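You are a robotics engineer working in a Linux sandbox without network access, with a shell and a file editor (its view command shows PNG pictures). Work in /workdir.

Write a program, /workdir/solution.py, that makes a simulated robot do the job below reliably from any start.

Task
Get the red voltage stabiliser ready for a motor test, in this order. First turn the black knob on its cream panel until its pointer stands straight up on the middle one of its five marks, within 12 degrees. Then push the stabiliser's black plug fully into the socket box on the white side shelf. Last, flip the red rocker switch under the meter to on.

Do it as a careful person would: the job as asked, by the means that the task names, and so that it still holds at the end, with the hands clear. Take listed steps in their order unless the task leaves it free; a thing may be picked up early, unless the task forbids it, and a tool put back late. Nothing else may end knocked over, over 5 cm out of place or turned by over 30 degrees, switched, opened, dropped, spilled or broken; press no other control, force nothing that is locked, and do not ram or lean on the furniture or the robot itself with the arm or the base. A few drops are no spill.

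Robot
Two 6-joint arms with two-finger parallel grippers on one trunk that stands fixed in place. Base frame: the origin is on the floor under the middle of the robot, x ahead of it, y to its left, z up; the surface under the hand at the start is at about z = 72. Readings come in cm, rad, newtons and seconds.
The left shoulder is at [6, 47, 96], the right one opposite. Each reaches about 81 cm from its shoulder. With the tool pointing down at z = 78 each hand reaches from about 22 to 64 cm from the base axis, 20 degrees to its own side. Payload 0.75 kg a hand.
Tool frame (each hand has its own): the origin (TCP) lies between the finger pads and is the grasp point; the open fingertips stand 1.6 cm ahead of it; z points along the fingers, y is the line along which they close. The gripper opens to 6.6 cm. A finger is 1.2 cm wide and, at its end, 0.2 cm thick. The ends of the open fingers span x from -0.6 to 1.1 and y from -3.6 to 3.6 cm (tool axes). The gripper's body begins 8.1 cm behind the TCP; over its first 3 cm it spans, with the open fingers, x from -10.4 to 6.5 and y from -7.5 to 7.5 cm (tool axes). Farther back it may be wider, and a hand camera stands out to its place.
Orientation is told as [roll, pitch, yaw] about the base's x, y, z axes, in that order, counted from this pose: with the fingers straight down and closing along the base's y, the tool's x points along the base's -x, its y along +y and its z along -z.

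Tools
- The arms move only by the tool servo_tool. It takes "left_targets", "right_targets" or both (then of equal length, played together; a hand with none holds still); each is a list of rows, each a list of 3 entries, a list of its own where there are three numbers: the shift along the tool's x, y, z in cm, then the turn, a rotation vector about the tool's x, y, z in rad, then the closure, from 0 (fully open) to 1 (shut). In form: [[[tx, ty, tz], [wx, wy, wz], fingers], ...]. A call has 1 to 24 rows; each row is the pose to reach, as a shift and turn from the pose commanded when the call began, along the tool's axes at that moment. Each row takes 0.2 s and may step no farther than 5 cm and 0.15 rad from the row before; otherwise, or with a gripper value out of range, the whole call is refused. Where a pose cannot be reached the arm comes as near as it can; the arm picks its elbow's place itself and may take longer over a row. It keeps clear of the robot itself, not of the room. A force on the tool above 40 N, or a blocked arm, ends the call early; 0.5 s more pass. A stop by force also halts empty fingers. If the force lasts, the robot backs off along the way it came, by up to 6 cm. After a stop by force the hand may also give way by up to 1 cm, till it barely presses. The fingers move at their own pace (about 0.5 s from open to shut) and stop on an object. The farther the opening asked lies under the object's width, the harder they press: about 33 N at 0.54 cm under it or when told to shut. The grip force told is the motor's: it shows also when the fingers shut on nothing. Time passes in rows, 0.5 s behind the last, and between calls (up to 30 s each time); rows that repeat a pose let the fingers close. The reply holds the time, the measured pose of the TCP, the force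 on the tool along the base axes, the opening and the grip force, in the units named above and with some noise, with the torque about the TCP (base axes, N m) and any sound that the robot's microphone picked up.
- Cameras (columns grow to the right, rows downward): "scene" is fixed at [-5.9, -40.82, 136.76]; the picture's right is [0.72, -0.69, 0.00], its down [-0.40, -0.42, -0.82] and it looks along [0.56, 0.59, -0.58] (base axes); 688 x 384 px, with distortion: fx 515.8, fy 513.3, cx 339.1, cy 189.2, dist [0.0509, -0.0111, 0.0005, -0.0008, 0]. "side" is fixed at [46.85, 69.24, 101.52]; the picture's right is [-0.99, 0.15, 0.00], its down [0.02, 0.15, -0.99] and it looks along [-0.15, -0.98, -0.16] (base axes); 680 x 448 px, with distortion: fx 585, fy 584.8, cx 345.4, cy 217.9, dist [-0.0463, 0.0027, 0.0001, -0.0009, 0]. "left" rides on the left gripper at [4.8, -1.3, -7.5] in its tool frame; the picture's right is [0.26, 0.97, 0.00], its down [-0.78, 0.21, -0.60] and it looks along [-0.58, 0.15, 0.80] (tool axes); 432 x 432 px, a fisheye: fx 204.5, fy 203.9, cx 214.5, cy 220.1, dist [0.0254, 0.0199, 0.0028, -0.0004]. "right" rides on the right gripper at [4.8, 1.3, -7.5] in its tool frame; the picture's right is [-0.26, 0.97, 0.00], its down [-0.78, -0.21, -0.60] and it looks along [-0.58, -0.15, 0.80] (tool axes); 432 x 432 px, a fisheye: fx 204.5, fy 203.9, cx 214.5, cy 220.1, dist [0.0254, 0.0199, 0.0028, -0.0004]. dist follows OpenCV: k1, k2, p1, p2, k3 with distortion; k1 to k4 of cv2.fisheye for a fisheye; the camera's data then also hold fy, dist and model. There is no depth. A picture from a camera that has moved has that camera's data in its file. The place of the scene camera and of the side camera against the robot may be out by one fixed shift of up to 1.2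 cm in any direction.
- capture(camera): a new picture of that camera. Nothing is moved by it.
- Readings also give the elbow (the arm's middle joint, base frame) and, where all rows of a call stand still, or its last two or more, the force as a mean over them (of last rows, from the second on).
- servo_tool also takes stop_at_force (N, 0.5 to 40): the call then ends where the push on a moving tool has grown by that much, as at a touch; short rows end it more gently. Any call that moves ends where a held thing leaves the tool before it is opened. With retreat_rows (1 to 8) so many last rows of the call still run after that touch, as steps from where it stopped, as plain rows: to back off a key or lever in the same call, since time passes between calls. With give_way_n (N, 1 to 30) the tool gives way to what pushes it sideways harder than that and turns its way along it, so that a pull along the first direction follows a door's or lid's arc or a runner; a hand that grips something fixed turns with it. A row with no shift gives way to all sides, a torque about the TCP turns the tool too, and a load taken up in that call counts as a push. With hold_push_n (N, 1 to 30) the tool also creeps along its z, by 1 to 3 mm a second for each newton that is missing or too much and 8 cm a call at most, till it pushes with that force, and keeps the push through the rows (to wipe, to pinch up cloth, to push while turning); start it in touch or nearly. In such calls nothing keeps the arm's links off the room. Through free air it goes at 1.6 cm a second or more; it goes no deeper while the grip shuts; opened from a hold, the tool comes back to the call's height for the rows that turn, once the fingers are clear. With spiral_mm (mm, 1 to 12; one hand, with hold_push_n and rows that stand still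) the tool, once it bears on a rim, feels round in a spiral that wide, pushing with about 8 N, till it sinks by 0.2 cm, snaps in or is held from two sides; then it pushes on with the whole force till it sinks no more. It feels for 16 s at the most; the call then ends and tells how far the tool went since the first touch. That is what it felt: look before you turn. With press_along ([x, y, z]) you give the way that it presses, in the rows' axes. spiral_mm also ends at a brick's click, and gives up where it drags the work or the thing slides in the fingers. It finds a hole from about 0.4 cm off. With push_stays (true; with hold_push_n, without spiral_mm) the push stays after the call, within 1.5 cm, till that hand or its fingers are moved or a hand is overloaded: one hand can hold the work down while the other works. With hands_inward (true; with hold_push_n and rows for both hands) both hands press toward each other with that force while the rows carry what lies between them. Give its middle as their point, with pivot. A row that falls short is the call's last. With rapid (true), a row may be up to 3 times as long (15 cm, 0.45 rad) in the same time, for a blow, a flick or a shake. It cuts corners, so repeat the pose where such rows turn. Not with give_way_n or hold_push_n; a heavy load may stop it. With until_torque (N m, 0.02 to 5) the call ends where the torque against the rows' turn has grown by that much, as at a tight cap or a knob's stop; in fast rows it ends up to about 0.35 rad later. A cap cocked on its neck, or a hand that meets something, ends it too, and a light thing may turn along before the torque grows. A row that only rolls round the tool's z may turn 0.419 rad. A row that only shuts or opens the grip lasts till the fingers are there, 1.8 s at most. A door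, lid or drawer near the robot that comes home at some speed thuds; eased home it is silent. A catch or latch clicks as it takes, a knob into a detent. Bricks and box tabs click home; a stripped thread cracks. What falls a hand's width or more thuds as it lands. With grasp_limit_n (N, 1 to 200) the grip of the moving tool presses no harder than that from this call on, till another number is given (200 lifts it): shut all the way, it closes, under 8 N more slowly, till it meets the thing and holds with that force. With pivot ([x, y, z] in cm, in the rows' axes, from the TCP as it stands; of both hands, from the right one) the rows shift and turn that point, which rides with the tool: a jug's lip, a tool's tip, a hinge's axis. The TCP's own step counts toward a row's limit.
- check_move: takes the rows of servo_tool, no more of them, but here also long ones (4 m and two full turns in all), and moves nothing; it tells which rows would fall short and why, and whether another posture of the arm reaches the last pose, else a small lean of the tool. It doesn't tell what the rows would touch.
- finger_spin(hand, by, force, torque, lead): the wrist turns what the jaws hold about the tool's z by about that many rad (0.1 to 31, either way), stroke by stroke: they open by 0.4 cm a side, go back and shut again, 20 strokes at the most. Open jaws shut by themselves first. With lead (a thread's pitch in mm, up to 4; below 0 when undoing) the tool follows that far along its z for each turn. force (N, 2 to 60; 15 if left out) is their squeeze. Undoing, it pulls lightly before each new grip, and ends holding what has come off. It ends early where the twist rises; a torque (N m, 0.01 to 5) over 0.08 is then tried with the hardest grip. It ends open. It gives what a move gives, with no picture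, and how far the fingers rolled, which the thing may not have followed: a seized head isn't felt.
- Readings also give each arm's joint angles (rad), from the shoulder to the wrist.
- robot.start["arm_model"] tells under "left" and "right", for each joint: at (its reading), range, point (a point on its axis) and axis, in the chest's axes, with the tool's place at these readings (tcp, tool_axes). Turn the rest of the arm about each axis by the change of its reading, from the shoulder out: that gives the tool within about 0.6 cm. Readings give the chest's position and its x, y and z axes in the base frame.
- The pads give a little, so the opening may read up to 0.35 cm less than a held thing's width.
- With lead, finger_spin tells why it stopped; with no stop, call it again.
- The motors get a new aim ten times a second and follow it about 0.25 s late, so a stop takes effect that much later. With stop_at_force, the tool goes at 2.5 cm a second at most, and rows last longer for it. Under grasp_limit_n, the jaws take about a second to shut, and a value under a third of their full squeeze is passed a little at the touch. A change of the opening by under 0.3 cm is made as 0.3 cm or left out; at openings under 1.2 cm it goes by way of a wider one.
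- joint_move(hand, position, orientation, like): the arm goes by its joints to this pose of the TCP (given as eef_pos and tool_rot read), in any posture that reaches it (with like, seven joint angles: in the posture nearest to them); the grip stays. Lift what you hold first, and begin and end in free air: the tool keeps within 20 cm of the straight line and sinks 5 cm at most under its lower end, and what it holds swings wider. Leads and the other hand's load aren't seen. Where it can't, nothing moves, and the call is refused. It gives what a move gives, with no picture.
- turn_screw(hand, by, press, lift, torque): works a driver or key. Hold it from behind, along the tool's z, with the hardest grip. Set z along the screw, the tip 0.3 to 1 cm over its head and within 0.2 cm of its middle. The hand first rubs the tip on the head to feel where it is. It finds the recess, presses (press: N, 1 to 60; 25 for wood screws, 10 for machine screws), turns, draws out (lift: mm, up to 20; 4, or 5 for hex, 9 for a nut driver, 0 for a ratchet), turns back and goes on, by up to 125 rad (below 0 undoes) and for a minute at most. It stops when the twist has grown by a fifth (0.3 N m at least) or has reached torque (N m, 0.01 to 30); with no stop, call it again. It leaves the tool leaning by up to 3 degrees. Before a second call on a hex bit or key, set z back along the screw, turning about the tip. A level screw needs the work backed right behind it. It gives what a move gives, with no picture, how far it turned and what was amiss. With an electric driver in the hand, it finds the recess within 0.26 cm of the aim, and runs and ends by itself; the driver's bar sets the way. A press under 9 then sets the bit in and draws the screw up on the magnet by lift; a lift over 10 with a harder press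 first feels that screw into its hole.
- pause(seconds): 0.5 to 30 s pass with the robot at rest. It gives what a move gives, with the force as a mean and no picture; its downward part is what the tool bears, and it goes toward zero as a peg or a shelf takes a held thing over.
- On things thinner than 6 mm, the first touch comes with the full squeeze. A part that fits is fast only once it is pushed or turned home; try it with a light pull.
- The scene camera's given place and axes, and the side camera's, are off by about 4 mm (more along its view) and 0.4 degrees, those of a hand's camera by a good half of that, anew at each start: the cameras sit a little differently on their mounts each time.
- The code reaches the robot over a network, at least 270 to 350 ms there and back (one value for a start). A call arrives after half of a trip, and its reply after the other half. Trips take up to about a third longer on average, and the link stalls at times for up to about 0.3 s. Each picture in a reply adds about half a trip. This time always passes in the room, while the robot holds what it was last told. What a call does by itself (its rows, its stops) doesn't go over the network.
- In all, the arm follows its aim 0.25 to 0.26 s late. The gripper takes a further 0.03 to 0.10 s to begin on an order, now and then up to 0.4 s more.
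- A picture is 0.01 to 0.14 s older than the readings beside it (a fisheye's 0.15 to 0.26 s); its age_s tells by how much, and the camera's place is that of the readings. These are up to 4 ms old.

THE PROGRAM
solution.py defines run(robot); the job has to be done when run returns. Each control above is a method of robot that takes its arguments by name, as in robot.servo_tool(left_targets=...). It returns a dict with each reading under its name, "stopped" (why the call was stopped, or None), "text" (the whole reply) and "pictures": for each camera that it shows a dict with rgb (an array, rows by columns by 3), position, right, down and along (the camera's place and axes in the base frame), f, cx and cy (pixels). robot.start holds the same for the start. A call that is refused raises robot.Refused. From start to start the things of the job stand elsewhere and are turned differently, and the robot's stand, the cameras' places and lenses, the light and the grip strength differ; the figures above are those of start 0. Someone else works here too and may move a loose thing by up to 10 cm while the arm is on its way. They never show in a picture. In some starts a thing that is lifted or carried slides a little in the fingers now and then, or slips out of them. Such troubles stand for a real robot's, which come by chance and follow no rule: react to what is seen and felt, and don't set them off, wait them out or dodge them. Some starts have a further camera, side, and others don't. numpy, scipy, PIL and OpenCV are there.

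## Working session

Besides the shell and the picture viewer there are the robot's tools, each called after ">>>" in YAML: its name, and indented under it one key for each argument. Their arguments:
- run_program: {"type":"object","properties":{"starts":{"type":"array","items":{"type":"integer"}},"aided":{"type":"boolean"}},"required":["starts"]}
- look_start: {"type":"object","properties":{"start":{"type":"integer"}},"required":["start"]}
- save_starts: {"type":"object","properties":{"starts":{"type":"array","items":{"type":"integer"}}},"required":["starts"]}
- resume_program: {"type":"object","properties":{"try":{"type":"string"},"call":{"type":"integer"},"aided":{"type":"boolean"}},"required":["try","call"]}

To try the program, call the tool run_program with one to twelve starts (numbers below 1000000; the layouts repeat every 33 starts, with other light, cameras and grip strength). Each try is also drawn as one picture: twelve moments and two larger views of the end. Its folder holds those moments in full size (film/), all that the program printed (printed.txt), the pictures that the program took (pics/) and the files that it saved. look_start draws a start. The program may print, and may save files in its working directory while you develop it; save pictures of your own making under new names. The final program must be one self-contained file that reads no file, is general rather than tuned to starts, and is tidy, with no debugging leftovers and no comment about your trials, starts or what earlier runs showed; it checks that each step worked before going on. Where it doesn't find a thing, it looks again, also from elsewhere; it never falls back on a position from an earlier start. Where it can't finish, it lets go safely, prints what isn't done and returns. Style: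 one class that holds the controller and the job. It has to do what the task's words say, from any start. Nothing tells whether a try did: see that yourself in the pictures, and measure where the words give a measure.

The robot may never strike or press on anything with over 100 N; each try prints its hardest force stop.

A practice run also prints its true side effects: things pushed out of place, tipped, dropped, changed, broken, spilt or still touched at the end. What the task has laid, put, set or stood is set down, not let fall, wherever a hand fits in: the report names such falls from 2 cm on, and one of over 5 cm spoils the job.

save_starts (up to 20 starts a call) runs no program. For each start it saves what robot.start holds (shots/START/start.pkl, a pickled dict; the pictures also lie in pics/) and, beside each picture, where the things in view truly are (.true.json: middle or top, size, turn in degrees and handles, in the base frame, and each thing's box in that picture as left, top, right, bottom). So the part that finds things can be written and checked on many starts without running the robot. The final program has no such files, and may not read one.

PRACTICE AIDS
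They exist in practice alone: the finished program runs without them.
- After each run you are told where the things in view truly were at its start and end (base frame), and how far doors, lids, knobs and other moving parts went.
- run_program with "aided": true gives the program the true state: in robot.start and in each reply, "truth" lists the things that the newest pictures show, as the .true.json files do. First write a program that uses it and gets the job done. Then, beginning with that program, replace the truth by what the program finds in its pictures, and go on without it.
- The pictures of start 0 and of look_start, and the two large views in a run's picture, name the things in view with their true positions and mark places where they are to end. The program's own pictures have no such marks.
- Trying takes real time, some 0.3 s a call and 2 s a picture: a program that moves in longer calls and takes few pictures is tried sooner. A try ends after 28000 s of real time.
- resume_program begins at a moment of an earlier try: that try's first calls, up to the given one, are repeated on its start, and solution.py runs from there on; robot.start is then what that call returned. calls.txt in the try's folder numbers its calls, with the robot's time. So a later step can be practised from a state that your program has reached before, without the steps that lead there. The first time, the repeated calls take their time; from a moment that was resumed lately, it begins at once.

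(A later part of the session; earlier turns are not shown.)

>>> run_program:
  starts: [42,43,44,45,47,49,51,52,53,54]
  aided: true

```text
start 42: the program ran to its end; ended at 335 s after 146 calls; force stops 1, the hardest at 40 N; side effects: none; picture: runs/023_start42/film.png
truly, at the start (base frame, cm): boost knob middle [44.1, -19.7, 79.6], turned to 0.0 degrees (shut 0.0, open 160.0); stabiliser plug middle [37.9, -10.3, 74.0], turned -159.0 degrees; socket middle [57.3, 6.4, 72.5], turned 45.0 degrees; stabiliser switch middle [51.9, -11.1, 75.6], turned to -12.0 degrees (shut -12.0, open 12.0); voltage stabiliser middle [58.6, -26.3, 80.6], turned 50.0 degrees; purple slot pick middle [44.4, -30.1, 73.0], turned 140.0 degrees; wooden tool handle middle [48.3, -36.2, 73.3], turned 146.0 degrees; bearing cup middle [42.0, -38.0, 72.8], turned 45.0 degrees; stabiliser cord middle [50.2, 2.7, 73.4]; steel pin middle [45.1, -44.0, 72.1], turned 45.0 degrees; insulation film square middle [25.2, -39.4, 72.0], its own corners [[26.6, -40.3, 72.0], [26.2, -38.0, 72.0], [23.9, -38.5, 72.0], [24.3, -40.7, 72.0]], 100% lying open; insulation film square middle [27.4, -42.6, 72.0], its own corners [[27.5, -44.3, 72.0], [29.0, -42.6, 72.0], [27.2, -41.0, 72.0], [25.7, -42.7, 72.0]], 100% lying open; lighter button middle [50.0, -46.0, 72.6], slid to -0.0 (shut 0.0, open 0.4); gas lighter middle [53.7, -46.2, 72.6], turned 7.0 degrees; insulation film square middle [22.7, -41.9, 72.0], its own corners [[23.7, -43.2, 72.0], [24.0, -40.9, 72.0], [21.6, -40.6, 72.0], [21.4, -42.9, 72.0]], 100% lying open; insulation film square middle [24.8, -45.2, 72.0], its own corners [[24.5, -46.8, 72.0], [26.4, -45.6, 72.0], [25.2, -43.6, 72.0], [23.2, -44.8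, 72.0]], 100% lying open
truly, at the end (base frame, cm): boost knob middle [44.1, -19.7, 79.6], turned to 80.0 degrees (shut 0.0, open 160.0); stabiliser plug middle [56.6, 7.0, 73.9], turned -134.0 degrees; socket middle [57.3, 6.4, 72.5], turned 45.0 degrees; stabiliser switch middle [51.9, -11.1, 75.8], turned to 12.0 degrees (shut -12.0, open 12.0); insulation film square middle [25.2, -39.4, 72.0], its own corners [[26.6, -40.3, 72.0], [26.2, -38.0, 72.0], [23.9, -38.5, 72.0], [24.3, -40.7, 72.0]], 100% lying open; insulation film square middle [27.4, -42.6, 72.0], its own corners [[27.5, -44.3, 72.0], [29.0, -42.6, 72.0], [27.2, -41.0, 72.0], [25.7, -42.7, 72.0]], 100% lying open; insulation film square middle [22.7, -41.9, 72.0], its own corners [[23.7, -43.2, 72.0], [24.0, -40.9, 72.0], [21.6, -40.6, 72.0], [21.4, -42.9, 72.0]], 100% lying open; insulation film square middle [24.8, -45.2, 72.0], its own corners [[24.5, -46.8, 72.0], [26.4, -45.6, 72.0], [25.2, -43.6, 72.0], [23.2, -44.8, 72.0]], 100% lying open; insulation film square middle [20.2, -44.5, 72.0], its own corners [[20.8, -46.0, 72.0], [21.7, -43.9, 72.0], [19.5, -42.9, 72.0], [18.6, -45.0, 72.0]], 100% lying open; insulation film square middle [22.3, -47.7, 72.0], its own corners [[21.5, -49.2, 72.0], [23.7, -48.6, 72.0], [23.1, -46.3, 72.0], [20.9, -46.9, 72.0]], 100% lying open; bearing cup middle [42.0, -38.0, 72.8], turned 45.0 degrees; ball bearing middle [17.7, -49.2, 72.5], turned 45.0 degrees; ball bearing middle [15.6, -53.0, 72.5], turned 45.0 degrees; purple slot pick middle [44.4, -30.1, 73.0], turned 140.0 degrees; wooden tool handle middle [48.3, -36.2, 73.3], turned 146.0 degrees; small motor rotor middle [44.9, -51.4, 74.0], turned 107.0 degrees
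truly, parts that move: boost knob turns from 0 (shut) to 160 (open) degrees: 0 at the start, 0 to 81.1 on the way, 80 at the end; stabiliser switch turns from -12 (shut) to 12 (open) degrees: -12 at the start, -12 to 12 on the way, 12 at the end; lighter button slides from 0 (shut) to 4 (open) mm: -0 at the start, -0 to -0 on the way, -0 at the end; voltmeter needle turns from 0 (shut) to 90 (open) degrees: -0 at the start, -0 to 64.6 on the way, 64.6 at the end; small counter wheel turns from 0 (shut) to 360 (open) degrees: 0 at the start, 0 to 0 on the way, 0 at the end
Trouble: the left arm can't follow a straight line
SUM {'turn_knob': 2, 'find_plug': 2, 'confirm_plug': 2, 'restand_plug': 0, 'take_plug': 2, 'push_plug': 3, 'press_rocker': 1}

start 43: the program ran to its end; ended at 212 s after 85 calls; force stops 0; side effects: none; picture: runs/023_start43/film.png
truly, at the start (base frame, cm): boost knob middle [40.5, -16.1, 79.6], turned to 0.0 degrees (shut 0.0, open 160.0); stabiliser plug middle [39.3, -5.1, 74.0], turned 17.0 degrees; socket middle [53.7, 9.9, 72.5], turned 45.0 degrees; stabiliser switch middle [48.4, -7.5, 75.6], turned to -12.0 degrees (shut -12.0, open 12.0); voltage stabiliser middle [55.1, -22.8, 80.6], turned 50.0 degrees; purple slot pick middle [40.9, -26.6, 73.0], turned 140.0 degrees; stabiliser cord middle [53.8, -6.2, 73.5]; bearing cup middle [38.4, -34.5, 72.8], turned 45.0 degrees; wooden tool handle middle [44.7, -32.6, 73.3], turned 146.0 degrees; insulation film square middle [21.7, -35.8, 72.0], its own corners [[23.1, -36.8, 72.0], [22.7, -34.5, 72.0], [20.3, -34.9, 72.0], [20.7, -37.2, 72.0]], 100% lying open; insulation film square middle [23.8, -39.1, 72.0], its own corners [[24.0, -40.8, 72.0], [25.5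, -39.0, 72.0], [23.7, -37.4, 72.0], [22.2, -39.2, 72.0]], 100% lying open; steel pin middle [41.5, -40.5, 72.1], turned 45.0 degrees; insulation film square middle [19.2, -38.4, 72.0], its own corners [[20.2, -39.7, 72.0], [20.5, -37.4, 72.0], [18.1, -37.1, 72.0], [17.8, -39.4, 72.0]], 100% lying open; insulation film square middle [21.3, -41.6, 72.0], its own corners [[20.9, -43.3, 72.0], [22.9, -42.1, 72.0], [21.6, -40.0, 72.0], [19.7, -41.2, 72.0]], 100% lying open; lighter button middle [46.4, -42.4, 72.6], slid to -0.0 (shut 0.0, open 0.4); insulation film square middle [16.6, -40.9, 72.0], its own corners [[17.2, -42.5, 72.0], [18.2, -40.4, 72.0], [16.0, -39.4, 72.0], [15.1, -41.5, 72.0]], 100% lying open
truly, at the end (base frame, cm): boost knob middle [40.5, -16.1, 79.6], turned to 80.0 degrees (shut 0.0, open 160.0); stabiliser plug middle [54.4, 9.2, 73.9], turned 45.0 degrees; socket middle [53.7, 9.9, 72.5], turned 45.0 degrees; stabiliser switch middle [48.4, -7.5, 75.8], turned to 12.0 degrees (shut -12.0, open 12.0); insulation film square middle [23.8, -39.1, 72.0], its own corners [[24.0, -40.8, 72.0], [25.5, -39.0, 72.0], [23.7, -37.4, 72.0], [22.2, -39.2, 72.0]], 100% lying open; insulation film square middle [21.7, -35.8, 72.0], its own corners [[23.1, -36.8, 72.0], [22.7, -34.5, 72.0], [20.3, -34.9, 72.0], [20.7, -37.2, 72.0]], 100% lying open; insulation film square middle [21.3, -41.6, 72.0], its own corners [[20.9, -43.3, 72.0], [22.9, -42.1, 72.0], [21.6, -40.0, 72.0], [19.7, -41.2, 72.0]], 100% lying open; insulation film square middle [19.2, -38.4, 72.0], its own corners [[20.2, -39.7, 72.0], [20.5, -37.4, 72.0], [18.1, -37.1, 72.0], [17.8, -39.4, 72.0]], 100% lying open; bearing cup middle [38.4, -34.5, 72.8], turned 45.0 degrees; insulation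 film square middle [18.7, -44.2, 72.0], its own corners [[17.9, -45.7, 72.0], [20.2, -45.1, 72.0], [19.5, -42.7, 72.0], [17.3, -43.3, 72.0]], 100% lying open; insulation film square middle [16.6, -40.9, 72.0], its own corners [[17.2, -42.5, 72.0], [18.2, -40.4, 72.0], [16.0, -39.4, 72.0], [15.1, -41.5, 72.0]], 100% lying open; ball bearing middle [14.1, -45.7, 72.5], turned 45.0 degrees; small motor rotor middle [41.4, -47.9, 74.0], turned 107.0 degrees; wooden tool handle middle [44.7, -32.6, 73.3], turned 146.0 degrees; purple slot pick middle [40.9, -26.6, 73.0], turned 140.0 degrees; ball bearing middle [12.0, -49.5, 72.5], turned 45.0 degrees
truly, parts that move: boost knob turns from 0 (shut) to 160 (open) degrees: 0 at the start, 0 to 80.2 on the way, 80 at the end; stabiliser switch turns from -12 (shut) to 12 (open) degrees: -12 at the start, -12 to 12 on the way, 12 at the end; lighter button slides from 0 (shut) to 4 (open) mm: -0 at the start, -0 to -0 on the way, -0 at the end; voltmeter needle turns from 0 (shut) to 90 (open) degrees: -0 at the start, -0 to 64.6 on the way, 64.6 at the end; small counter wheel turns from 0 (shut) to 360 (open) degrees: 0 at the start, 0 to 0 on the way, 0 at the end; spindle clamp disc slides from 0 (shut) to 90 (open) mm: 0 at the start, 0 to 0 on the way, 0 at the end
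SUM {'turn_knob': 2, 'find_plug': 1, 'confirm_plug': 1, 'restand_plug': 0, 'take_plug': 1, 'push_plug': 1, 'press_rocker': 1}

start 44: the program ran to its end; ended at 209 s after 86 calls; force stops 0; side effects: none; picture: runs/023_start44/film.png
truly, at the start (base frame, cm): boost knob middle [40.5, -16.1, 79.6], turned to 0.0 degrees (shut 0.0, open 160.0); stabiliser plug middle [35.8, 0.8, 74.0], turned 111.0 degrees; socket middle [53.7, 9.9, 72.5], turned 45.0 degrees; stabiliser switch middle [48.4, -7.6, 75.6], turned to -12.0 degrees (shut -12.0, open 12.0); voltage stabiliser middle [55.1, -22.8, 80.6], turned 50.0 degrees; purple slot pick middle [40.9, -26.6, 73.0], turned 140.0 degrees; bearing cup middle [38.4, -34.5, 72.8], turned 45.0 degrees; wooden tool handle middle [44.7, -32.6, 73.3], turned 146.0 degrees; insulation film square middle [21.7, -35.9, 72.0], its own corners [[23.1, -36.8, 72.0], [22.7, -34.5, 72.0], [20.3, -34.9, 72.0], [20.7, -37.2, 72.0]], 100% lying open; insulation film square middle [23.8, -39.1, 72.0], its own corners [[24.0, -40.8, 72.0], [25.5, -39.0, 72.0], [23.7, -37.5, 72.0], [22.2, -39.2, 72.0]], 100% lying open; stabiliser cord middle [55.0, 1.0, 72.3]; capacitor with a cream lead middle [52.2, -37.6, 73.5], turned 146.0 degrees; insulation film square middle [19.2, -38.4, 72.0], its own corners [[20.2, -39.7, 72.0], [20.5, -37.4, 72.0], [18.1, -37.1, 72.0], [17.8, -39.4, 72.0]], 100% lying open; gas lighter middle [50.2, -42.7, 72.6], turned 7.0 degrees; insulation film square middle [21.3, -41.7, 72.0], its own corners [[20.9, -43.3, 72.0], [22.9, -42.1, 72.0], [21.6, -40.0, 72.0], [19.7, -41.2, 72.0]], 100% lying open; small motor rotor middle [41.4, -47.9, 74.0], turned 107.0 degrees
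truly, at the end (base frame, cm): boost knob middle [40.5, -16.1, 79.6], turned to 80.0 degrees (shut 0.0, open 160.0); stabiliser plug middle [54.4, 9.2, 73.9], turned 45.0 degrees; socket middle [53.7, 9.9, 72.5], turned 45.0 degrees; stabiliser switch middle [48.4, -7.6, 75.8], turned to 12.0 degrees (shut -12.0, open 12.0); insulation film square middle [23.8, -39.1, 72.0], its own corners [[24.0, -40.8, 72.0], [25.5, -39.0, 72.0], [23.7, -37.5, 72.0], [22.2, -39.2, 72.0]], 100% lying open; insulation film square middle [21.7, -35.9, 72.0], its own corners [[23.1, -36.8, 72.0], [22.7, -34.5, 72.0], [20.3, -34.9, 72.0], [20.7, -37.2, 72.0]], 100% lying open; insulation film square middle [21.3, -41.7, 72.0], its own corners [[20.9, -43.3, 72.0], [22.9, -42.1, 72.0], [21.6, -40.0, 72.0], [19.7, -41.2, 72.0]], 100% lying open; insulation film square middle [19.2, -38.4, 72.0], its own corners [[20.2, -39.7, 72.0], [20.5, -37.4, 72.0], [18.1, -37.1, 72.0], [17.8, -39.4, 72.0]], 100% lying open; bearing cup middle [38.4, -34.5, 72.8], turned 45.0 degrees; insulation film square middle [18.7, -44.2, 72.0], its own corners [[17.9, -45.7, 72.0], [20.2, -45.1, 72.0], [19.5, -42.7, 72.0], [17.3, -43.3, 72.0]], 100% lying open; insulation film square middle [16.6, -40.9, 72.0], its own corners [[17.2, -42.5, 72.0], [18.2, -40.4, 72.0], [16.0, -39.4, 72.0], [15.0, -41.5, 72.0]], 100% lying open; ball bearing middle [14.1, -45.7, 72.5], turned 45.0 degrees; small motor rotor middle [41.4, -47.9, 74.0], turned 107.0 degrees; wooden tool handle middle [44.7, -32.6, 73.3], turned 146.0 degrees; purple slot pick middle [40.9, -26.6, 73.0], turned 140.0 degrees; voltage stabiliser middle [55.1, -22.8, 80.6], turned 50.0 degrees
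truly, parts that move: boost knob turns from 0 (shut) to 160 (open) degrees: 0 at the start, 0 to 80.7 on the way, 80 at the end; stabiliser switch turns from -12 (shut) to 12 (open) degrees: -12 at the start, -12 to 12 on the way, 12 at the end; voltmeter needle turns from 0 (shut) to 90 (open) degrees: -0 at the start, -0 to 64.6 on the way, 64.6 at the end; small counter wheel turns from 0 (shut) to 360 (open) degrees: 0 at the start, 0 to 0 on the way, 0 at the end
SUM {'turn_knob': 2, 'find_plug': 1, 'confirm_plug': 1, 'restand_plug': 0, 'take_plug': 1, 'push_plug': 1, 'press_rocker': 1}

start 45: the program ran to its end; ended at 243 s after 104 calls; force stops 1, the hardest at 40 N; side effects: none; picture: runs/023_start45/film.png
truly, at the start (base frame, cm): boost knob middle [40.5, -16.1, 79.6], turned to 0.0 degrees (shut 0.0, open 160.0); stabiliser plug middle [31.3, -2.5, 74.0], turned -158.0 degrees; socket middle [53.7, 9.9, 72.5], turned 45.0 degrees; stabiliser switch middle [48.4, -7.6, 75.6], turned to -12.0 degrees (shut -12.0, open 12.0); voltage stabiliser middle [55.1, -22.8, 80.6], turned 50.0 degrees; purple slot pick middle [40.9, -26.6, 73.0], turned 140.0 degrees; wooden tool handle middle [44.7, -32.6, 73.3], turned 146.0 degrees; bearing cup middle [38.4, -34.5, 72.8], turned 45.0 degrees; stabiliser cord middle [46.2, 7.4, 73.3]; steel pin middle [41.5, -40.5, 72.1], turned 45.0 degrees; insulation film square middle [21.7, -35.9, 72.0], its own corners [[23.1, -36.8, 72.0], [22.7, -34.5, 72.0], [20.3, -34.9, 72.0], [20.7, -37.2, 72.0]], 100% lying open; insulation film square middle [23.8, -39.1, 72.0], its own corners [[24.0, -40.8, 72.0], [25.5, -39.0, 72.0], [23.7, -37.5, 72.0], [22.2, -39.2, 72.0]], 100% lying open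; insulation film square middle [19.2, -38.4, 72.0], its own corners [[20.2, -39.7, 72.0], [20.5, -37.4, 72.0], [18.1, -37.1, 72.0], [17.8, -39.4, 72.0]], 100% lying open; insulation film square middle [21.3, -41.7, 72.0], its own corners [[20.9, -43.3, 72.0], [22.9, -42.1, 72.0], [21.6, -40.0, 72.0], [19.7, -41.2, 72.0]], 100% lying open; small motor rotor middle [41.4, -47.9, 74.0], turned 107.0 degrees; insulation film square middle [16.6, -40.9, 72.0], its own corners [[17.2, -42.5, 72.0], [18.2, -40.4, 72.0], [16.0, -39.4, 72.0], [15.0, -41.5, 72.0]], 100% lying open
truly, at the end (base frame, cm): boost knob middle [40.5, -16.1, 79.6], turned to 80.0 degrees (shut 0.0, open 160.0); stabiliser plug middle [53.1, 10.5, 73.9], turned -134.0 degrees; socket middle [53.7, 9.9, 72.5], turned 45.0 degrees; stabiliser switch middle [48.4, -7.6, 75.8], turned to 12.0 degrees (shut -12.0, open 12.0); insulation film square middle [23.8, -39.1, 72.0], its own corners [[24.0, -40.8, 72.0], [25.5, -39.0, 72.0], [23.7, -37.5, 72.0], [22.2, -39.2, 72.0]], 100% lying open; insulation film square middle [21.7, -35.9, 72.0], its own corners [[23.1, -36.8, 72.0], [22.7, -34.5, 72.0], [20.3, -34.9, 72.0], [20.7, -37.2, 72.0]], 100% lying open; insulation film square middle [21.3, -41.7, 72.0], its own corners [[20.9, -43.3, 72.0], [22.9, -42.1, 72.0], [21.6, -40.0, 72.0], [19.7, -41.2, 72.0]], 100% lying open; insulation film square middle [19.2, -38.4, 72.0], its own corners [[20.2, -39.7, 72.0], [20.5, -37.4, 72.0], [18.1, -37.1, 72.0], [17.8, -39.4, 72.0]], 100% lying open; insulation film square middle [18.7, -44.2, 72.0], its own corners [[17.9, -45.7, 72.0], [20.2, -45.1, 72.0], [19.5, -42.7, 72.0], [17.3, -43.3, 72.0]], 100% lying open; bearing cup middle [38.4, -34.5, 72.8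], turned 45.0 degrees; insulation film square middle [16.6, -40.9, 72.0], its own corners [[17.2, -42.5, 72.0], [18.2, -40.4, 72.0], [16.0, -39.4, 72.0], [15.0, -41.5, 72.0]], 100% lying open; ball bearing middle [14.1, -45.7, 72.5], turned 45.0 degrees; small motor rotor middle [41.4, -47.9, 74.0], turned 107.0 degrees; wooden tool handle middle [44.7, -32.6, 73.3], turned 146.0 degrees; purple slot pick middle [40.9, -26.6, 73.0], turned 140.0 degrees; ball bearing middle [12.0, -49.5, 72.5], turned 45.0 degrees
truly, parts that move: boost knob turns from 0 (shut) to 160 (open) degrees: 0 at the start, 0 to 80.6 on the way, 80 at the end; stabiliser switch turns from -12 (shut) to 12 (open) degrees: -12 at the start, -12 to 12 on the way, 12 at the end; voltmeter needle turns from 0 (shut) to 90 (open) degrees: -0 at the start, -0 to 64.6 on the way, 64.6 at the end; small counter wheel turns from 0 (shut) to 360 (open) degrees: 0 at the start, 0 to 0 on the way, 0 at the end
SUM {'turn_knob': 2, 'find_plug': 1, 'confirm_plug': 1, 'restand_plug': 0, 'take_plug': 1, 'push_plug': 2, 'press_rocker': 1}

start 47: the program ran to its end; ended at 277 s after 122 calls; force stops 1, the hardest at 40 N; side effects: none; picture: runs/023_start47/film.png
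truly, at the start (base frame, cm): boost knob middle [37.0, -19.7, 79.6], turned to 0.0 degrees (shut 0.0, open 160.0); stabiliser plug middle [34.9, -13.3, 74.0], turned -139.0 degrees; socket middle [50.2, 6.4, 72.5], turned 45.0 degrees; stabiliser switch middle [44.8, -11.1, 75.6], turned to -12.0 degrees (shut -12.0, open 12.0); voltage stabiliser middle [51.5, -26.3, 80.6], turned 50.0 degrees; stabiliser cord middle [41.6, 2.0, 73.8]; purple slot pick middle [37.4, -30.2, 73.0], turned 140.0 degrees; wooden tool handle middle [41.2, -36.2, 73.3], turned 146.0 degrees; bearing cup middle [34.9, -38.0, 72.8], turned 45.0 degrees; capacitor with a cream lead middle [48.7, -41.1, 73.5], turned 146.0 degrees; small counter wheel middle [68.5, -43.1, 86.4], turned to 0.0 degrees (shut 0.0, open 360.0); lighter button middle [42.9, -46.0, 72.6], slid to -0.0 (shut 0.0, open 0.4); gas lighter middle [46.6, -46.2, 72.6], turned 7.0 degrees; winder spindle middle [65.8, -52.0, 90.8], turned to -0.0 degrees (shut 0.0, open 360.0); sandpaper piece middle [47.8, -48.2, 72.0], its own corners [[46.0, -48.9, 72.0], [49.6, -48.8, 72.0], [49.6, -47.5, 72.0], [46.0, -47.7, 72.0]], 100% lying open; binding string middle [55.9, -46.3, 72.1]
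truly, at the end (base frame, cm): boost knob middle [37.0, -19.7, 79.6], turned to 80.0 degrees (shut 0.0, open 160.0); stabiliser plug middle [49.5, 7.0, 73.9], turned -135.0 degrees; socket middle [50.2, 6.4, 72.5], turned 45.0 degrees; stabiliser switch middle [44.8, -11.1, 75.8], turned to 12.0 degrees (shut -12.0, open 12.0); bearing cup middle [34.9, -38.0, 72.8], turned 45.0 degrees; insulation film square middle [20.3, -42.6, 72.0], its own corners [[20.4, -44.3, 72.0], [21.9, -42.6, 72.0], [20.1, -41.0, 72.0], [18.6, -42.7, 72.0]], 100% lying open; insulation film square middle [18.2, -39.4, 72.0], its own corners [[19.5, -40.3, 72.0], [19.1, -38.0, 72.0], [16.8, -38.5, 72.0], [17.2, -40.7, 72.0]], 100% lying open; purple slot pick middle [37.4, -30.2, 73.0], turned 140.0 degrees; insulation film square middle [17.7, -45.2, 72.0], its own corners [[17.4, -46.8, 72.0], [19.4, -45.6, 72.0], [18.1, -43.6, 72.0], [16.1, -44.8, 72.0]], 100% lying open; wooden tool handle middle [41.2, -36.2, 73.3], turned 146.0 degrees; voltage stabiliser middle [51.6, -26.3, 80.6], turned 50.0 degrees; small motor rotor middle [37.8, -51.4, 74.0], turned 107.0 degrees; green wire offcut middle [42.9, -49.8, 72.1], turned 45.0 degrees; gas lighter middle [46.6, -46.2, 72.6], turned 7.0 degrees; capacitor with a cream lead middle [48.7, -41.1, 73.5], turned 146.0 degrees; sandpaper piece middle [47.8, -48.2, 72.0], its own corners [[46.0, -48.9, 72.0], [49.6, -48.8, 72.0], [49.6, -47.5, 72.0], [46.0, -47.7, 72.0]], 100% lying open
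truly, parts that move: boost knob turns from 0 (shut) to 160 (open) degrees: 0 at the start, 0 to 80.4 on the way, 80 at the end; stabiliser switch turns from -12 (shut) to 12 (open) degrees: -12 at the start, -12 to 12 on the way, 12 at the end; small counter wheel turns from 0 (shut) to 360 (open) degrees: 0 at the start, 0 to 0 on the way, 0 at the end; lighter button slides from 0 (shut) to 4 (open) mm: -0 at the start, -0 to -0 on the way, -0 at the end; winder spindle turns from 0 (shut) to 360 (open) degrees: -0 at the start, -0 to -0 on the way, -0 at the end; voltmeter needle turns from 0 (shut) to 90 (open) degrees: -0 at the start, -0 to 64.6 on the way, 64.6 at the end; spindle clamp disc slides from 0 (shut) to 90 (open) mm: 0 at the start, 0 to 0 on the way, 0 at the end
SUM {'turn_knob': 2, 'find_plug': 1, 'confirm_plug': 1, 'restand_plug': 0, 'take_plug': 1, 'push_plug': 4, 'press_rocker': 1}

start 49: the program ran to its end; ended at 297 s after 136 calls; force stops 1, the hardest at 40 N; side effects: none; picture: runs/023_start49/film.png
truly, at the start (base frame, cm): boost knob middle [40.5, -16.1, 79.6], turned to 0.0 degrees (shut 0.0, open 160.0); stabiliser plug middle [36.0, 7.2, 74.0], turned 144.0 degrees; socket middle [53.7, 9.9, 72.5], turned 45.0 degrees; stabiliser switch middle [48.4, -7.6, 75.6], turned to -12.0 degrees (shut -12.0, open 12.0); voltage stabiliser middle [55.1, -22.8, 80.6], turned 50.0 degrees; purple slot pick middle [40.9, -26.6, 73.0], turned 140.0 degrees; wooden tool handle middle [44.7, -32.6, 73.3], turned 146.0 degrees; bearing cup middle [38.4, -34.5, 72.8], turned 45.0 degrees; stabiliser cord middle [53.3, 8.6, 72.4]; insulation film square middle [21.7, -35.9, 72.0], its own corners [[23.1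, -36.8, 72.0], [22.7, -34.5, 72.0], [20.3, -34.9, 72.0], [20.7, -37.2, 72.0]], 100% lying open; insulation film square middle [23.8, -39.1, 72.0], its own corners [[24.0, -40.8, 72.0], [25.5, -39.0, 72.0], [23.7, -37.5, 72.0], [22.2, -39.2, 72.0]], 100% lying open; capacitor with a cream lead middle [52.2, -37.6, 73.5], turned 146.0 degrees; insulation film square middle [19.2, -38.4, 72.0], its own corners [[20.2, -39.7, 72.0], [20.5, -37.4, 72.0], [18.1, -37.1, 72.0], [17.8, -39.4, 72.0]], 100% lying open; gas lighter middle [50.2, -42.7, 72.6], turned 7.0 degrees; insulation film square middle [21.3, -41.7, 72.0], its own corners [[20.9, -43.3, 72.0], [22.9, -42.1, 72.0], [21.6, -40.0, 72.0], [19.7, -41.2, 72.0]], 100% lying open; green wire offcut middle [46.4, -46.2, 72.1], turned 45.0 degrees
truly, at the end (base frame, cm): boost knob middle [40.5, -16.1, 79.6], turned to 80.0 degrees (shut 0.0, open 160.0); stabiliser plug middle [53.1, 10.6, 73.9], turned -134.0 degrees; socket middle [53.7, 9.9, 72.5], turned 45.0 degrees; stabiliser switch middle [48.4, -7.6, 75.8], turned to 12.0 degrees (shut -12.0, open 12.0); insulation film square middle [23.8, -39.1, 72.0], its own corners [[24.0, -40.8, 72.0], [25.5, -39.0, 72.0], [23.7, -37.5, 72.0], [22.2, -39.2, 72.0]], 100% lying open; insulation film square middle [21.7, -35.9, 72.0], its own corners [[23.1, -36.8, 72.0], [22.7, -34.5, 72.0], [20.3, -34.9, 72.0], [20.7, -37.2, 72.0]], 100% lying open; insulation film square middle [21.3, -41.7, 72.0], its own corners [[20.9, -43.3, 72.0], [22.9, -42.1, 72.0], [21.6, -40.0, 72.0], [19.7, -41.2, 72.0]], 100% lying open; insulation film square middle [19.2, -38.4, 72.0], its own corners [[20.2, -39.7, 72.0], [20.5, -37.4, 72.0], [18.1, -37.1, 72.0], [17.8, -39.4,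 72.0]], 100% lying open; bearing cup middle [38.4, -34.5, 72.8], turned 45.0 degrees; insulation film square middle [18.7, -44.2, 72.0], its own corners [[17.9, -45.7, 72.0], [20.2, -45.1, 72.0], [19.5, -42.7, 72.0], [17.3, -43.3, 72.0]], 100% lying open; insulation film square middle [16.6, -40.9, 72.0], its own corners [[17.2, -42.5, 72.0], [18.2, -40.4, 72.0], [16.0, -39.4, 72.0], [15.0, -41.5, 72.0]], 100% lying open; ball bearing middle [14.1, -45.7, 72.5], turned 45.0 degrees; small motor rotor middle [41.4, -47.9, 74.0], turned 107.0 degrees; wooden tool handle middle [44.7, -32.6, 73.3], turned 146.0 degrees; purple slot pick middle [40.9, -26.6, 73.0], turned 140.0 degrees; ball bearing middle [12.0, -49.5, 72.5], turned 45.0 degrees
truly, parts that move: boost knob turns from 0 (shut) to 160 (open) degrees: 0 at the start, 0 to 81.3 on the way, 80 at the end; stabiliser switch turns from -12 (shut) to 12 (open) degrees: -12 at the start, -12 to 12 on the way, 12 at the end; voltmeter needle turns from 0 (shut) to 90 (open) degrees: -0 at the start, -0 to 64.6 on the way, 64.6 at the end
SUM {'turn_knob': 2, 'find_plug': 1, 'confirm_plug': 1, 'restand_plug': 0, 'take_plug': 1, 'push_plug': 4, 'press_rocker': 1}

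start 51: the program ran to its end; ended at 224 s after 90 calls; force stops 0; side effects: none; picture: runs/023_start51/film.png
truly, at the start (base frame, cm): boost knob middle [40.5, -16.1, 79.6], turned to 0.0 degrees (shut 0.0, open 160.0); stabiliser plug middle [31.7, -10.2, 73.9], turned 14.0 degrees; socket middle [53.7, 9.9, 72.5], turned 45.0 degrees; stabiliser switch middle [48.4, -7.6, 75.6], turned to -12.0 degrees (shut -12.0, open 12.0); voltage stabiliser middle [55.1, -22.8, 80.6], turned 50.0 degrees; purple slot pick middle [40.9, -26.6, 73.0], turned 140.0 degrees; wooden tool handle middle [44.7, -32.6, 73.3], turned 146.0 degrees; stabiliser cord middle [48.9, -7.9, 75.0]; bearing cup middle [38.4, -34.5, 72.8], turned 45.0 degrees; capacitor with a cream lead middle [52.2, -37.6, 73.5], turned 146.0 degrees; lighter button middle [46.4, -42.5, 72.6], slid to -0.0 (shut 0.0, open 0.4); gas lighter middle [50.2, -42.7, 72.6], turned 7.0 degrees; binding string middle [59.2, -39.4, 72.1]; sandpaper piece middle [51.3, -44.7, 72.0], its own corners [[49.6, -45.4, 72.0], [53.2, -45.2, 72.0], [53.1, -44.0, 72.0], [49.5, -44.1, 72.0]], 100% lying open; green wire offcut middle [46.4, -46.2, 72.1], turned 45.0 degrees; insulation film square middle [21.7, -35.9, 72.0], its own corners [[23.1, -36.8, 72.0], [22.7, -34.5, 72.0], [20.3, -34.9, 72.0], [20.7, -37.2, 72.0]], 100% lying open
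truly, at the end (base frame, cm): boost knob middle [40.5, -16.1, 79.6], turned to 80.0 degrees (shut 0.0, open 160.0); stabiliser plug middle [54.4, 9.2, 73.9], turned 44.0 degrees; socket middle [53.7, 9.9, 72.5], turned 45.0 degrees; stabiliser switch middle [48.4, -7.6, 75.8], turned to 12.0 degrees (shut -12.0, open 12.0); insulation film square middle [23.8, -39.1, 72.0], its own corners [[24.0, -40.8, 72.0], [25.5, -39.0, 72.0], [23.7, -37.5, 72.0], [22.2, -39.2, 72.0]], 100% lying open; insulation film square middle [21.7, -35.9, 72.0], its own corners [[23.1, -36.8, 72.0], [22.7, -34.5, 72.0], [20.3, -34.9, 72.0], [20.7, -37.2, 72.0]], 100% lying open; insulation film square middle [21.3, -41.7, 72.0], its own corners [[20.9, -43.3, 72.0], [22.9, -42.1, 72.0], [21.6, -40.0, 72.0], [19.7, -41.2, 72.0]], 100% lying open; bearing cup middle [38.4, -34.5, 72.8], turned 45.0 degrees; insulation film square middle [19.2, -38.4, 72.0], its own corners [[20.2, -39.7, 72.0], [20.5, -37.4, 72.0], [18.1, -37.1, 72.0], [17.8, -39.4, 72.0]], 100% lying open; insulation film square middle [18.7, -44.2, 72.0], its own corners [[17.9, -45.7, 72.0], [20.2, -45.1, 72.0], [19.5, -42.7, 72.0], [17.3, -43.3, 72.0]], 100% lying open; insulation film square middle [16.6, -40.9, 72.0], its own corners [[17.2, -42.5, 72.0], [18.2, -40.4, 72.0], [16.0, -39.4, 72.0], [15.0, -41.5, 72.0]], 100% lying open; purple slot pick middle [40.9, -26.6, 73.0], turned 140.0 degrees; wooden tool handle middle [44.7, -32.6, 73.3], turned 146.0 degrees; small motor rotor middle [41.4, -47.9, 74.0], turned 107.0 degrees; lighter button middle [46.4, -42.5, 72.6], slid to -0.0 (shut 0.0, open 0.4); green wire offcut middle [46.4, -46.2, 72.1], turned 45.0 degrees
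truly, parts that move: boost knob turns from 0 (shut) to 160 (open) degrees: 0 at the start, 0 to 80.4 on the way, 80 at the end; stabiliser switch turns from -12 (shut) to 12 (open) degrees: -12 at the start, -12 to 12 on the way, 12 at the end; lighter button slides from 0 (shut) to 4 (open) mm: -0 at the start, -0 to -0 on the way, -0 at the end; voltmeter needle turns from 0 (shut) to 90 (open) degrees: -0 at the start, -0 to 64.6 on the way, 64.6 at the end
SUM {'turn_knob': 2, 'find_plug': 1, 'confirm_plug': 1, 'restand_plug': 0, 'take_plug': 1, 'push_plug': 1, 'press_rocker': 1}

start 52: the program ran to its end; ended at 238 s after 94 calls; force stops 0; side effects: none; picture: runs/023_start52/film.png
truly, at the start (base frame, cm): boost knob middle [55.1, -7.7, 79.6], turned to 0.0 degrees (shut 0.0, open 160.0); stabiliser plug middle [29.5, -1.7, 74.0], turned 153.0 degrees; socket middle [46.0, 20.0, 72.5], turned 90.0 degrees; stabiliser switch middle [54.5, 3.9, 75.6], turned to -12.0 degrees (shut -12.0, open 12.0); stabiliser cord middle [43.9, 15.4, 72.1]; purple slot pick middle [62.7, -14.9, 73.0], turned -175.0 degrees; voltage stabiliser middle [70.1, -2.1, 80.6], turned 95.0 degrees; bearing cup middle [66.5, -22.2, 72.8], turned 90.0 degrees; insulation film square middle [55.7, -35.0, 72.0], its own corners [[57.3, -34.7, 72.0], [55.5, -33.3, 72.0], [54.1, -35.3, 72.0], [56.0, -36.6, 72.0]], 100% lying open; wooden tool handle middle [69.7, -16.4, 73.3], turned -168.0 degrees; insulation film square middle [59.5, -35.8, 72.0], its own corners [[60.8, -36.8, 72.0], [60.6, -34.5, 72.0], [58.2, -34.7, 72.0], [58.4, -37.0, 72.0]], 100% lying open; insulation film square middle [55.7, -38.6, 72.0], its own corners [[57.4, -38.7, 72.0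], [56.0, -36.9, 72.0], [54.1, -38.4, 72.0], [55.5, -40.2, 72.0]], 100% lying open; insulation film square middle [59.5, -39.4, 72.0], its own corners [[60.4, -40.8, 72.0], [60.9, -38.5, 72.0], [58.6, -38.0, 72.0], [58.1, -40.2, 72.0]], 100% lying open; insulation film square middle [55.7, -42.2, 72.0], its own corners [[57.2, -42.8, 72.0], [56.4, -40.7, 72.0], [54.2, -41.5, 72.0], [55.0, -43.7, 72.0]], 100% lying open; insulation film square middle [59.5, -43.0, 72.0], its own corners [[60.0, -44.6, 72.0], [61.1, -42.6, 72.0], [59.1, -41.4, 72.0], [57.9, -43.4, 72.0]], 100% lying open
truly, at the end (base frame, cm): boost knob middle [55.1, -7.7, 79.6], turned to 80.0 degrees (shut 0.0, open 160.0); stabiliser plug middle [45.0, 20.0, 73.9], turned -89.0 degrees; socket middle [46.0, 20.0, 72.5], turned 90.0 degrees; stabiliser switch middle [54.5, 3.9, 75.8], turned to 12.0 degrees (shut -12.0, open 12.0); stabiliser cord middle [44.6, 20.3, 71.5]; insulation film square middle [55.7, -38.6, 72.0], its own corners [[57.4, -38.7, 72.0], [56.0, -36.9, 72.0], [54.1, -38.4, 72.0], [55.5, -40.2, 72.0]], 100% lying open; insulation film square middle [55.7, -35.0, 72.0], its own corners [[57.3, -34.7, 72.0], [55.5, -33.3, 72.0], [54.1, -35.3, 72.0], [56.0, -36.6, 72.0]], 100% lying open; insulation film square middle [55.7, -42.2, 72.0], its own corners [[57.2, -42.8, 72.0], [56.4, -40.7, 72.0], [54.2, -41.5, 72.0], [55.0, -43.7, 72.0]], 100% lying open
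truly, parts that move: boost knob turns from 0 (shut) to 160 (open) degrees: 0 at the start, 0 to 80.6 on the way, 80 at the end; stabiliser switch turns from -12 (shut) to 12 (open) degrees: -12 at the start, -12 to 12 on the way, 12 at the end; lighter button slides from 0 (shut) to 4 (open) mm: -0 at the start, -0 to -0 on the way, -0 at the end; voltmeter needle turns from 0 (shut) to 90 (open) degrees: -0 at the start, -0 to 64.6 on the way, 64.6 at the end
SUM {'turn_knob': 2, 'find_plug': 1, 'confirm_plug': 1, 'restand_plug': 0, 'take_plug': 1, 'push_plug': 1, 'press_rocker': 1}

start 53: the program ran to its end; ended at 213 s after 85 calls; force stops 0; side effects: none; picture: runs/023_start53/film.png
truly, at the start (base frame, cm): boost knob middle [40.5, -16.1, 79.6], turned to 0.0 degrees (shut 0.0, open 160.0); stabiliser plug middle [32.9, -13.5, 73.8], turned 9.0 degrees; socket middle [53.7, 9.9, 72.5], turned 45.0 degrees; stabiliser switch middle [48.4, -7.6, 75.6], turned to -12.0 degrees (shut -12.0, open 12.0); voltage stabiliser middle [55.1, -22.8, 80.6], turned 50.0 degrees; purple slot pick middle [40.9, -26.6, 73.0], turned 140.0 degrees; stabiliser cord middle [48.9, -8.6, 74.8]; wooden tool handle middle [44.7, -32.6, 73.3], turned 146.0 degrees; bearing cup middle [38.4, -34.5, 72.8], turned 45.0 degrees; steel pin middle [41.5, -40.5, 72.1], turned 45.0 degrees; insulation film square middle [21.7, -35.9, 72.0], its own corners [[23.1, -36.8, 72.0], [22.7, -34.5, 72.0], [20.3, -34.9, 72.0], [20.7, -37.2, 72.0]], 100% lying open; insulation film square middle [23.8, -39.1, 72.0], its own corners [[24.0, -40.8, 72.0], [25.5, -39.0, 72.0], [23.7, -37.5, 72.0], [22.2, -39.2, 72.0]], 100% lying open; capacitor with a cream lead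 middle [52.2, -37.6, 73.5], turned 146.0 degrees; insulation film square middle [19.2, -38.4, 72.0], its own corners [[20.2, -39.7, 72.0], [20.5, -37.4, 72.0], [18.1, -37.1, 72.0], [17.8, -39.4, 72.0]], 100% lying open; insulation film square middle [21.3, -41.7, 72.0], its own corners [[20.9, -43.3, 72.0], [22.9, -42.1, 72.0], [21.6, -40.0, 72.0], [19.7, -41.2, 72.0]], 100% lying open; small motor rotor middle [41.4, -47.9, 74.0], turned 107.0 degrees
truly, at the end (base frame, cm): boost knob middle [40.5, -16.1, 79.6], turned to 80.0 degrees (shut 0.0, open 160.0); stabiliser plug middle [54.4, 9.2, 73.9], turned 44.0 degrees; socket middle [53.7, 9.9, 72.5], turned 45.0 degrees; stabiliser switch middle [48.4, -7.6, 75.8], turned to 12.0 degrees (shut -12.0, open 12.0); insulation film square middle [23.8, -39.1, 72.0], its own corners [[24.0, -40.8, 72.0], [25.5, -39.0, 72.0], [23.7, -37.5, 72.0], [22.2, -39.2, 72.0]], 100% lying open; insulation film square middle [21.7, -35.9, 72.0], its own corners [[23.1, -36.8, 72.0], [22.7, -34.5, 72.0], [20.3, -34.9, 72.0], [20.7, -37.2, 72.0]], 100% lying open; insulation film square middle [21.3, -41.7, 72.0], its own corners [[20.9, -43.3, 72.0], [22.9, -42.1, 72.0], [21.6, -40.0, 72.0], [19.7, -41.2, 72.0]], 100% lying open; insulation film square middle [19.2, -38.4, 72.0], its own corners [[20.2, -39.7, 72.0], [20.5, -37.4, 72.0], [18.1, -37.1, 72.0], [17.8, -39.4, 72.0]], 100% lying open; bearing cup middle [38.4, -34.5, 72.8], turned 45.0 degrees; insulation film square middle [18.7, -44.2, 72.0], its own corners [[17.9, -45.7, 72.0], [20.2, -45.1, 72.0], [19.5, -42.7, 72.0], [17.3, -43.3, 72.0]], 100% lying open; insulation film square middle [16.6, -40.9, 72.0], its own corners [[17.2, -42.5, 72.0], [18.2, -40.4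, 72.0], [16.0, -39.4, 72.0], [15.0, -41.5, 72.0]], 100% lying open; ball bearing middle [14.1, -45.7, 72.5], turned 45.0 degrees; small motor rotor middle [41.4, -47.9, 74.0], turned 107.0 degrees; wooden tool handle middle [44.7, -32.6, 73.3], turned 146.0 degrees; purple slot pick middle [40.9, -26.6, 73.0], turned 140.0 degrees; ball bearing middle [12.0, -49.5, 72.5], turned 45.0 degrees
truly, parts that move: boost knob turns from 0 (shut) to 160 (open) degrees: 0 at the start, 0 to 81.5 on the way, 80 at the end; stabiliser switch turns from -12 (shut) to 12 (open) degrees: -12 at the start, -12 to 12 on the way, 12 at the end; voltmeter needle turns from 0 (shut) to 90 (open) degrees: -0 at the start, -0 to 64.6 on the way, 64.6 at the end; small counter wheel turns from 0 (shut) to 360 (open) degrees: 0 at the start, 0 to 0 on the way, 0 at the end
SUM {'turn_knob': 2, 'find_plug': 1, 'confirm_plug': 1, 'restand_plug': 0, 'take_plug': 1, 'push_plug': 1, 'press_rocker': 1}

start 54: the program ran to its end; ended at 245 s after 104 calls; force stops 3, the hardest at 40 N; side effects: none; picture: runs/023_start54/film.png
truly, at the start (base frame, cm): boost knob middle [44.1, -19.7, 79.6], turned to 0.0 degrees (shut 0.0, open 160.0); stabiliser plug middle [29.0, -2.7, 74.1], turned -5.0 degrees; socket middle [57.3, 6.4, 72.5], turned 45.0 degrees; stabiliser switch middle [51.9, -11.1, 75.6], turned to -12.0 degrees (shut -12.0, open 12.0); voltage stabiliser middle [58.6, -26.3, 80.6], turned 50.0 degrees; purple slot pick middle [44.4, -30.1, 73.0], turned 140.0 degrees; wooden tool handle middle [48.3, -36.2, 73.3], turned 146.0 degrees; bearing cup middle [42.0, -38.0, 72.8], turned 45.0 degrees; stabiliser cord middle [45.3, -0.4, 74.5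]; steel pin middle [45.1, -44.0, 72.1], turned 45.0 degrees; capacitor with a cream lead middle [55.7, -41.1, 73.5], turned 146.0 degrees; lighter button middle [50.0, -46.0, 72.6], slid to -0.0 (shut 0.0, open 0.4); gas lighter middle [53.7, -46.2, 72.6], turned 7.0 degrees; binding string middle [62.7, -43.0, 72.1]; sandpaper piece middle [54.9, -48.2, 72.0], its own corners [[53.1, -48.9, 72.0], [56.7, -48.8, 72.0], [56.6, -47.5, 72.0], [53.1, -47.7, 72.0]], 100% lying open; green wire offcut middle [50.0, -49.8, 72.1], turned 45.0 degrees
truly, at the end (base frame, cm): boost knob middle [44.1, -19.7, 79.6], turned to 80.0 degrees (shut 0.0, open 160.0); stabiliser plug middle [57.9, 5.7, 73.9], turned 44.0 degrees; socket middle [57.3, 6.4, 72.5], turned 45.0 degrees; stabiliser switch middle [51.9, -11.1, 75.8], turned to 12.0 degrees (shut -12.0, open 12.0); insulation film square middle [25.2, -39.4, 72.0], its own corners [[26.6, -40.3, 72.0], [26.2, -38.0, 72.0], [23.9, -38.5, 72.0], [24.3, -40.7, 72.0]], 100% lying open; insulation film square middle [27.4, -42.6, 72.0], its own corners [[27.5, -44.3, 72.0], [29.0, -42.6, 72.0], [27.2, -41.0, 72.0], [25.7, -42.7, 72.0]], 100% lying open; insulation film square middle [22.7, -41.9, 72.0], its own corners [[23.7, -43.2, 72.0], [24.0, -40.9, 72.0], [21.6, -40.6, 72.0], [21.4, -42.9, 72.0]], 100% lying open; insulation film square middle [24.8, -45.2, 72.0], its own corners [[24.5, -46.8, 72.0], [26.4, -45.6, 72.0], [25.2, -43.6, 72.0], [23.2, -44.8, 72.0]], 100% lying open; insulation film square middle [20.2, -44.5, 72.0], its own corners [[20.8, -46.0, 72.0], [21.7, -43.9, 72.0], [19.5, -42.9, 72.0], [18.6, -45.0, 72.0]], 100% lying open; insulation film square middle [22.3, -47.7, 72.0], its own corners [[21.5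, -49.2, 72.0], [23.7, -48.6, 72.0], [23.1, -46.3, 72.0], [20.9, -46.9, 72.0]], 100% lying open; ball bearing middle [17.7, -49.2, 72.5], turned 45.0 degrees; bearing cup middle [42.0, -38.0, 72.8], turned 45.0 degrees; ball bearing middle [15.6, -53.0, 72.5], turned 45.0 degrees; purple slot pick middle [44.4, -30.1, 73.0], turned 140.0 degrees; wooden tool handle middle [48.3, -36.2, 73.3], turned 146.0 degrees; small motor rotor middle [44.9, -51.4, 74.0], turned 107.0 degrees
truly, parts that move: boost knob turns from 0 (shut) to 160 (open) degrees: 0 at the start, 0 to 81.4 on the way, 80 at the end; stabiliser switch turns from -12 (shut) to 12 (open) degrees: -12 at the start, -12 to 12 on the way, 12 at the end; lighter button slides from 0 (shut) to 4 (open) mm: -0 at the start, -0 to -0 on the way, -0 at the end; voltmeter needle turns from 0 (shut) to 90 (open) degrees: -0 at the start, -0 to 64.6 on the way, 64.6 at the end
SUM {'turn_knob': 2, 'find_plug': 1, 'confirm_plug': 1, 'restand_plug': 0, 'take_plug': 1, 'push_plug': 2, 'press_rocker': 1}
```

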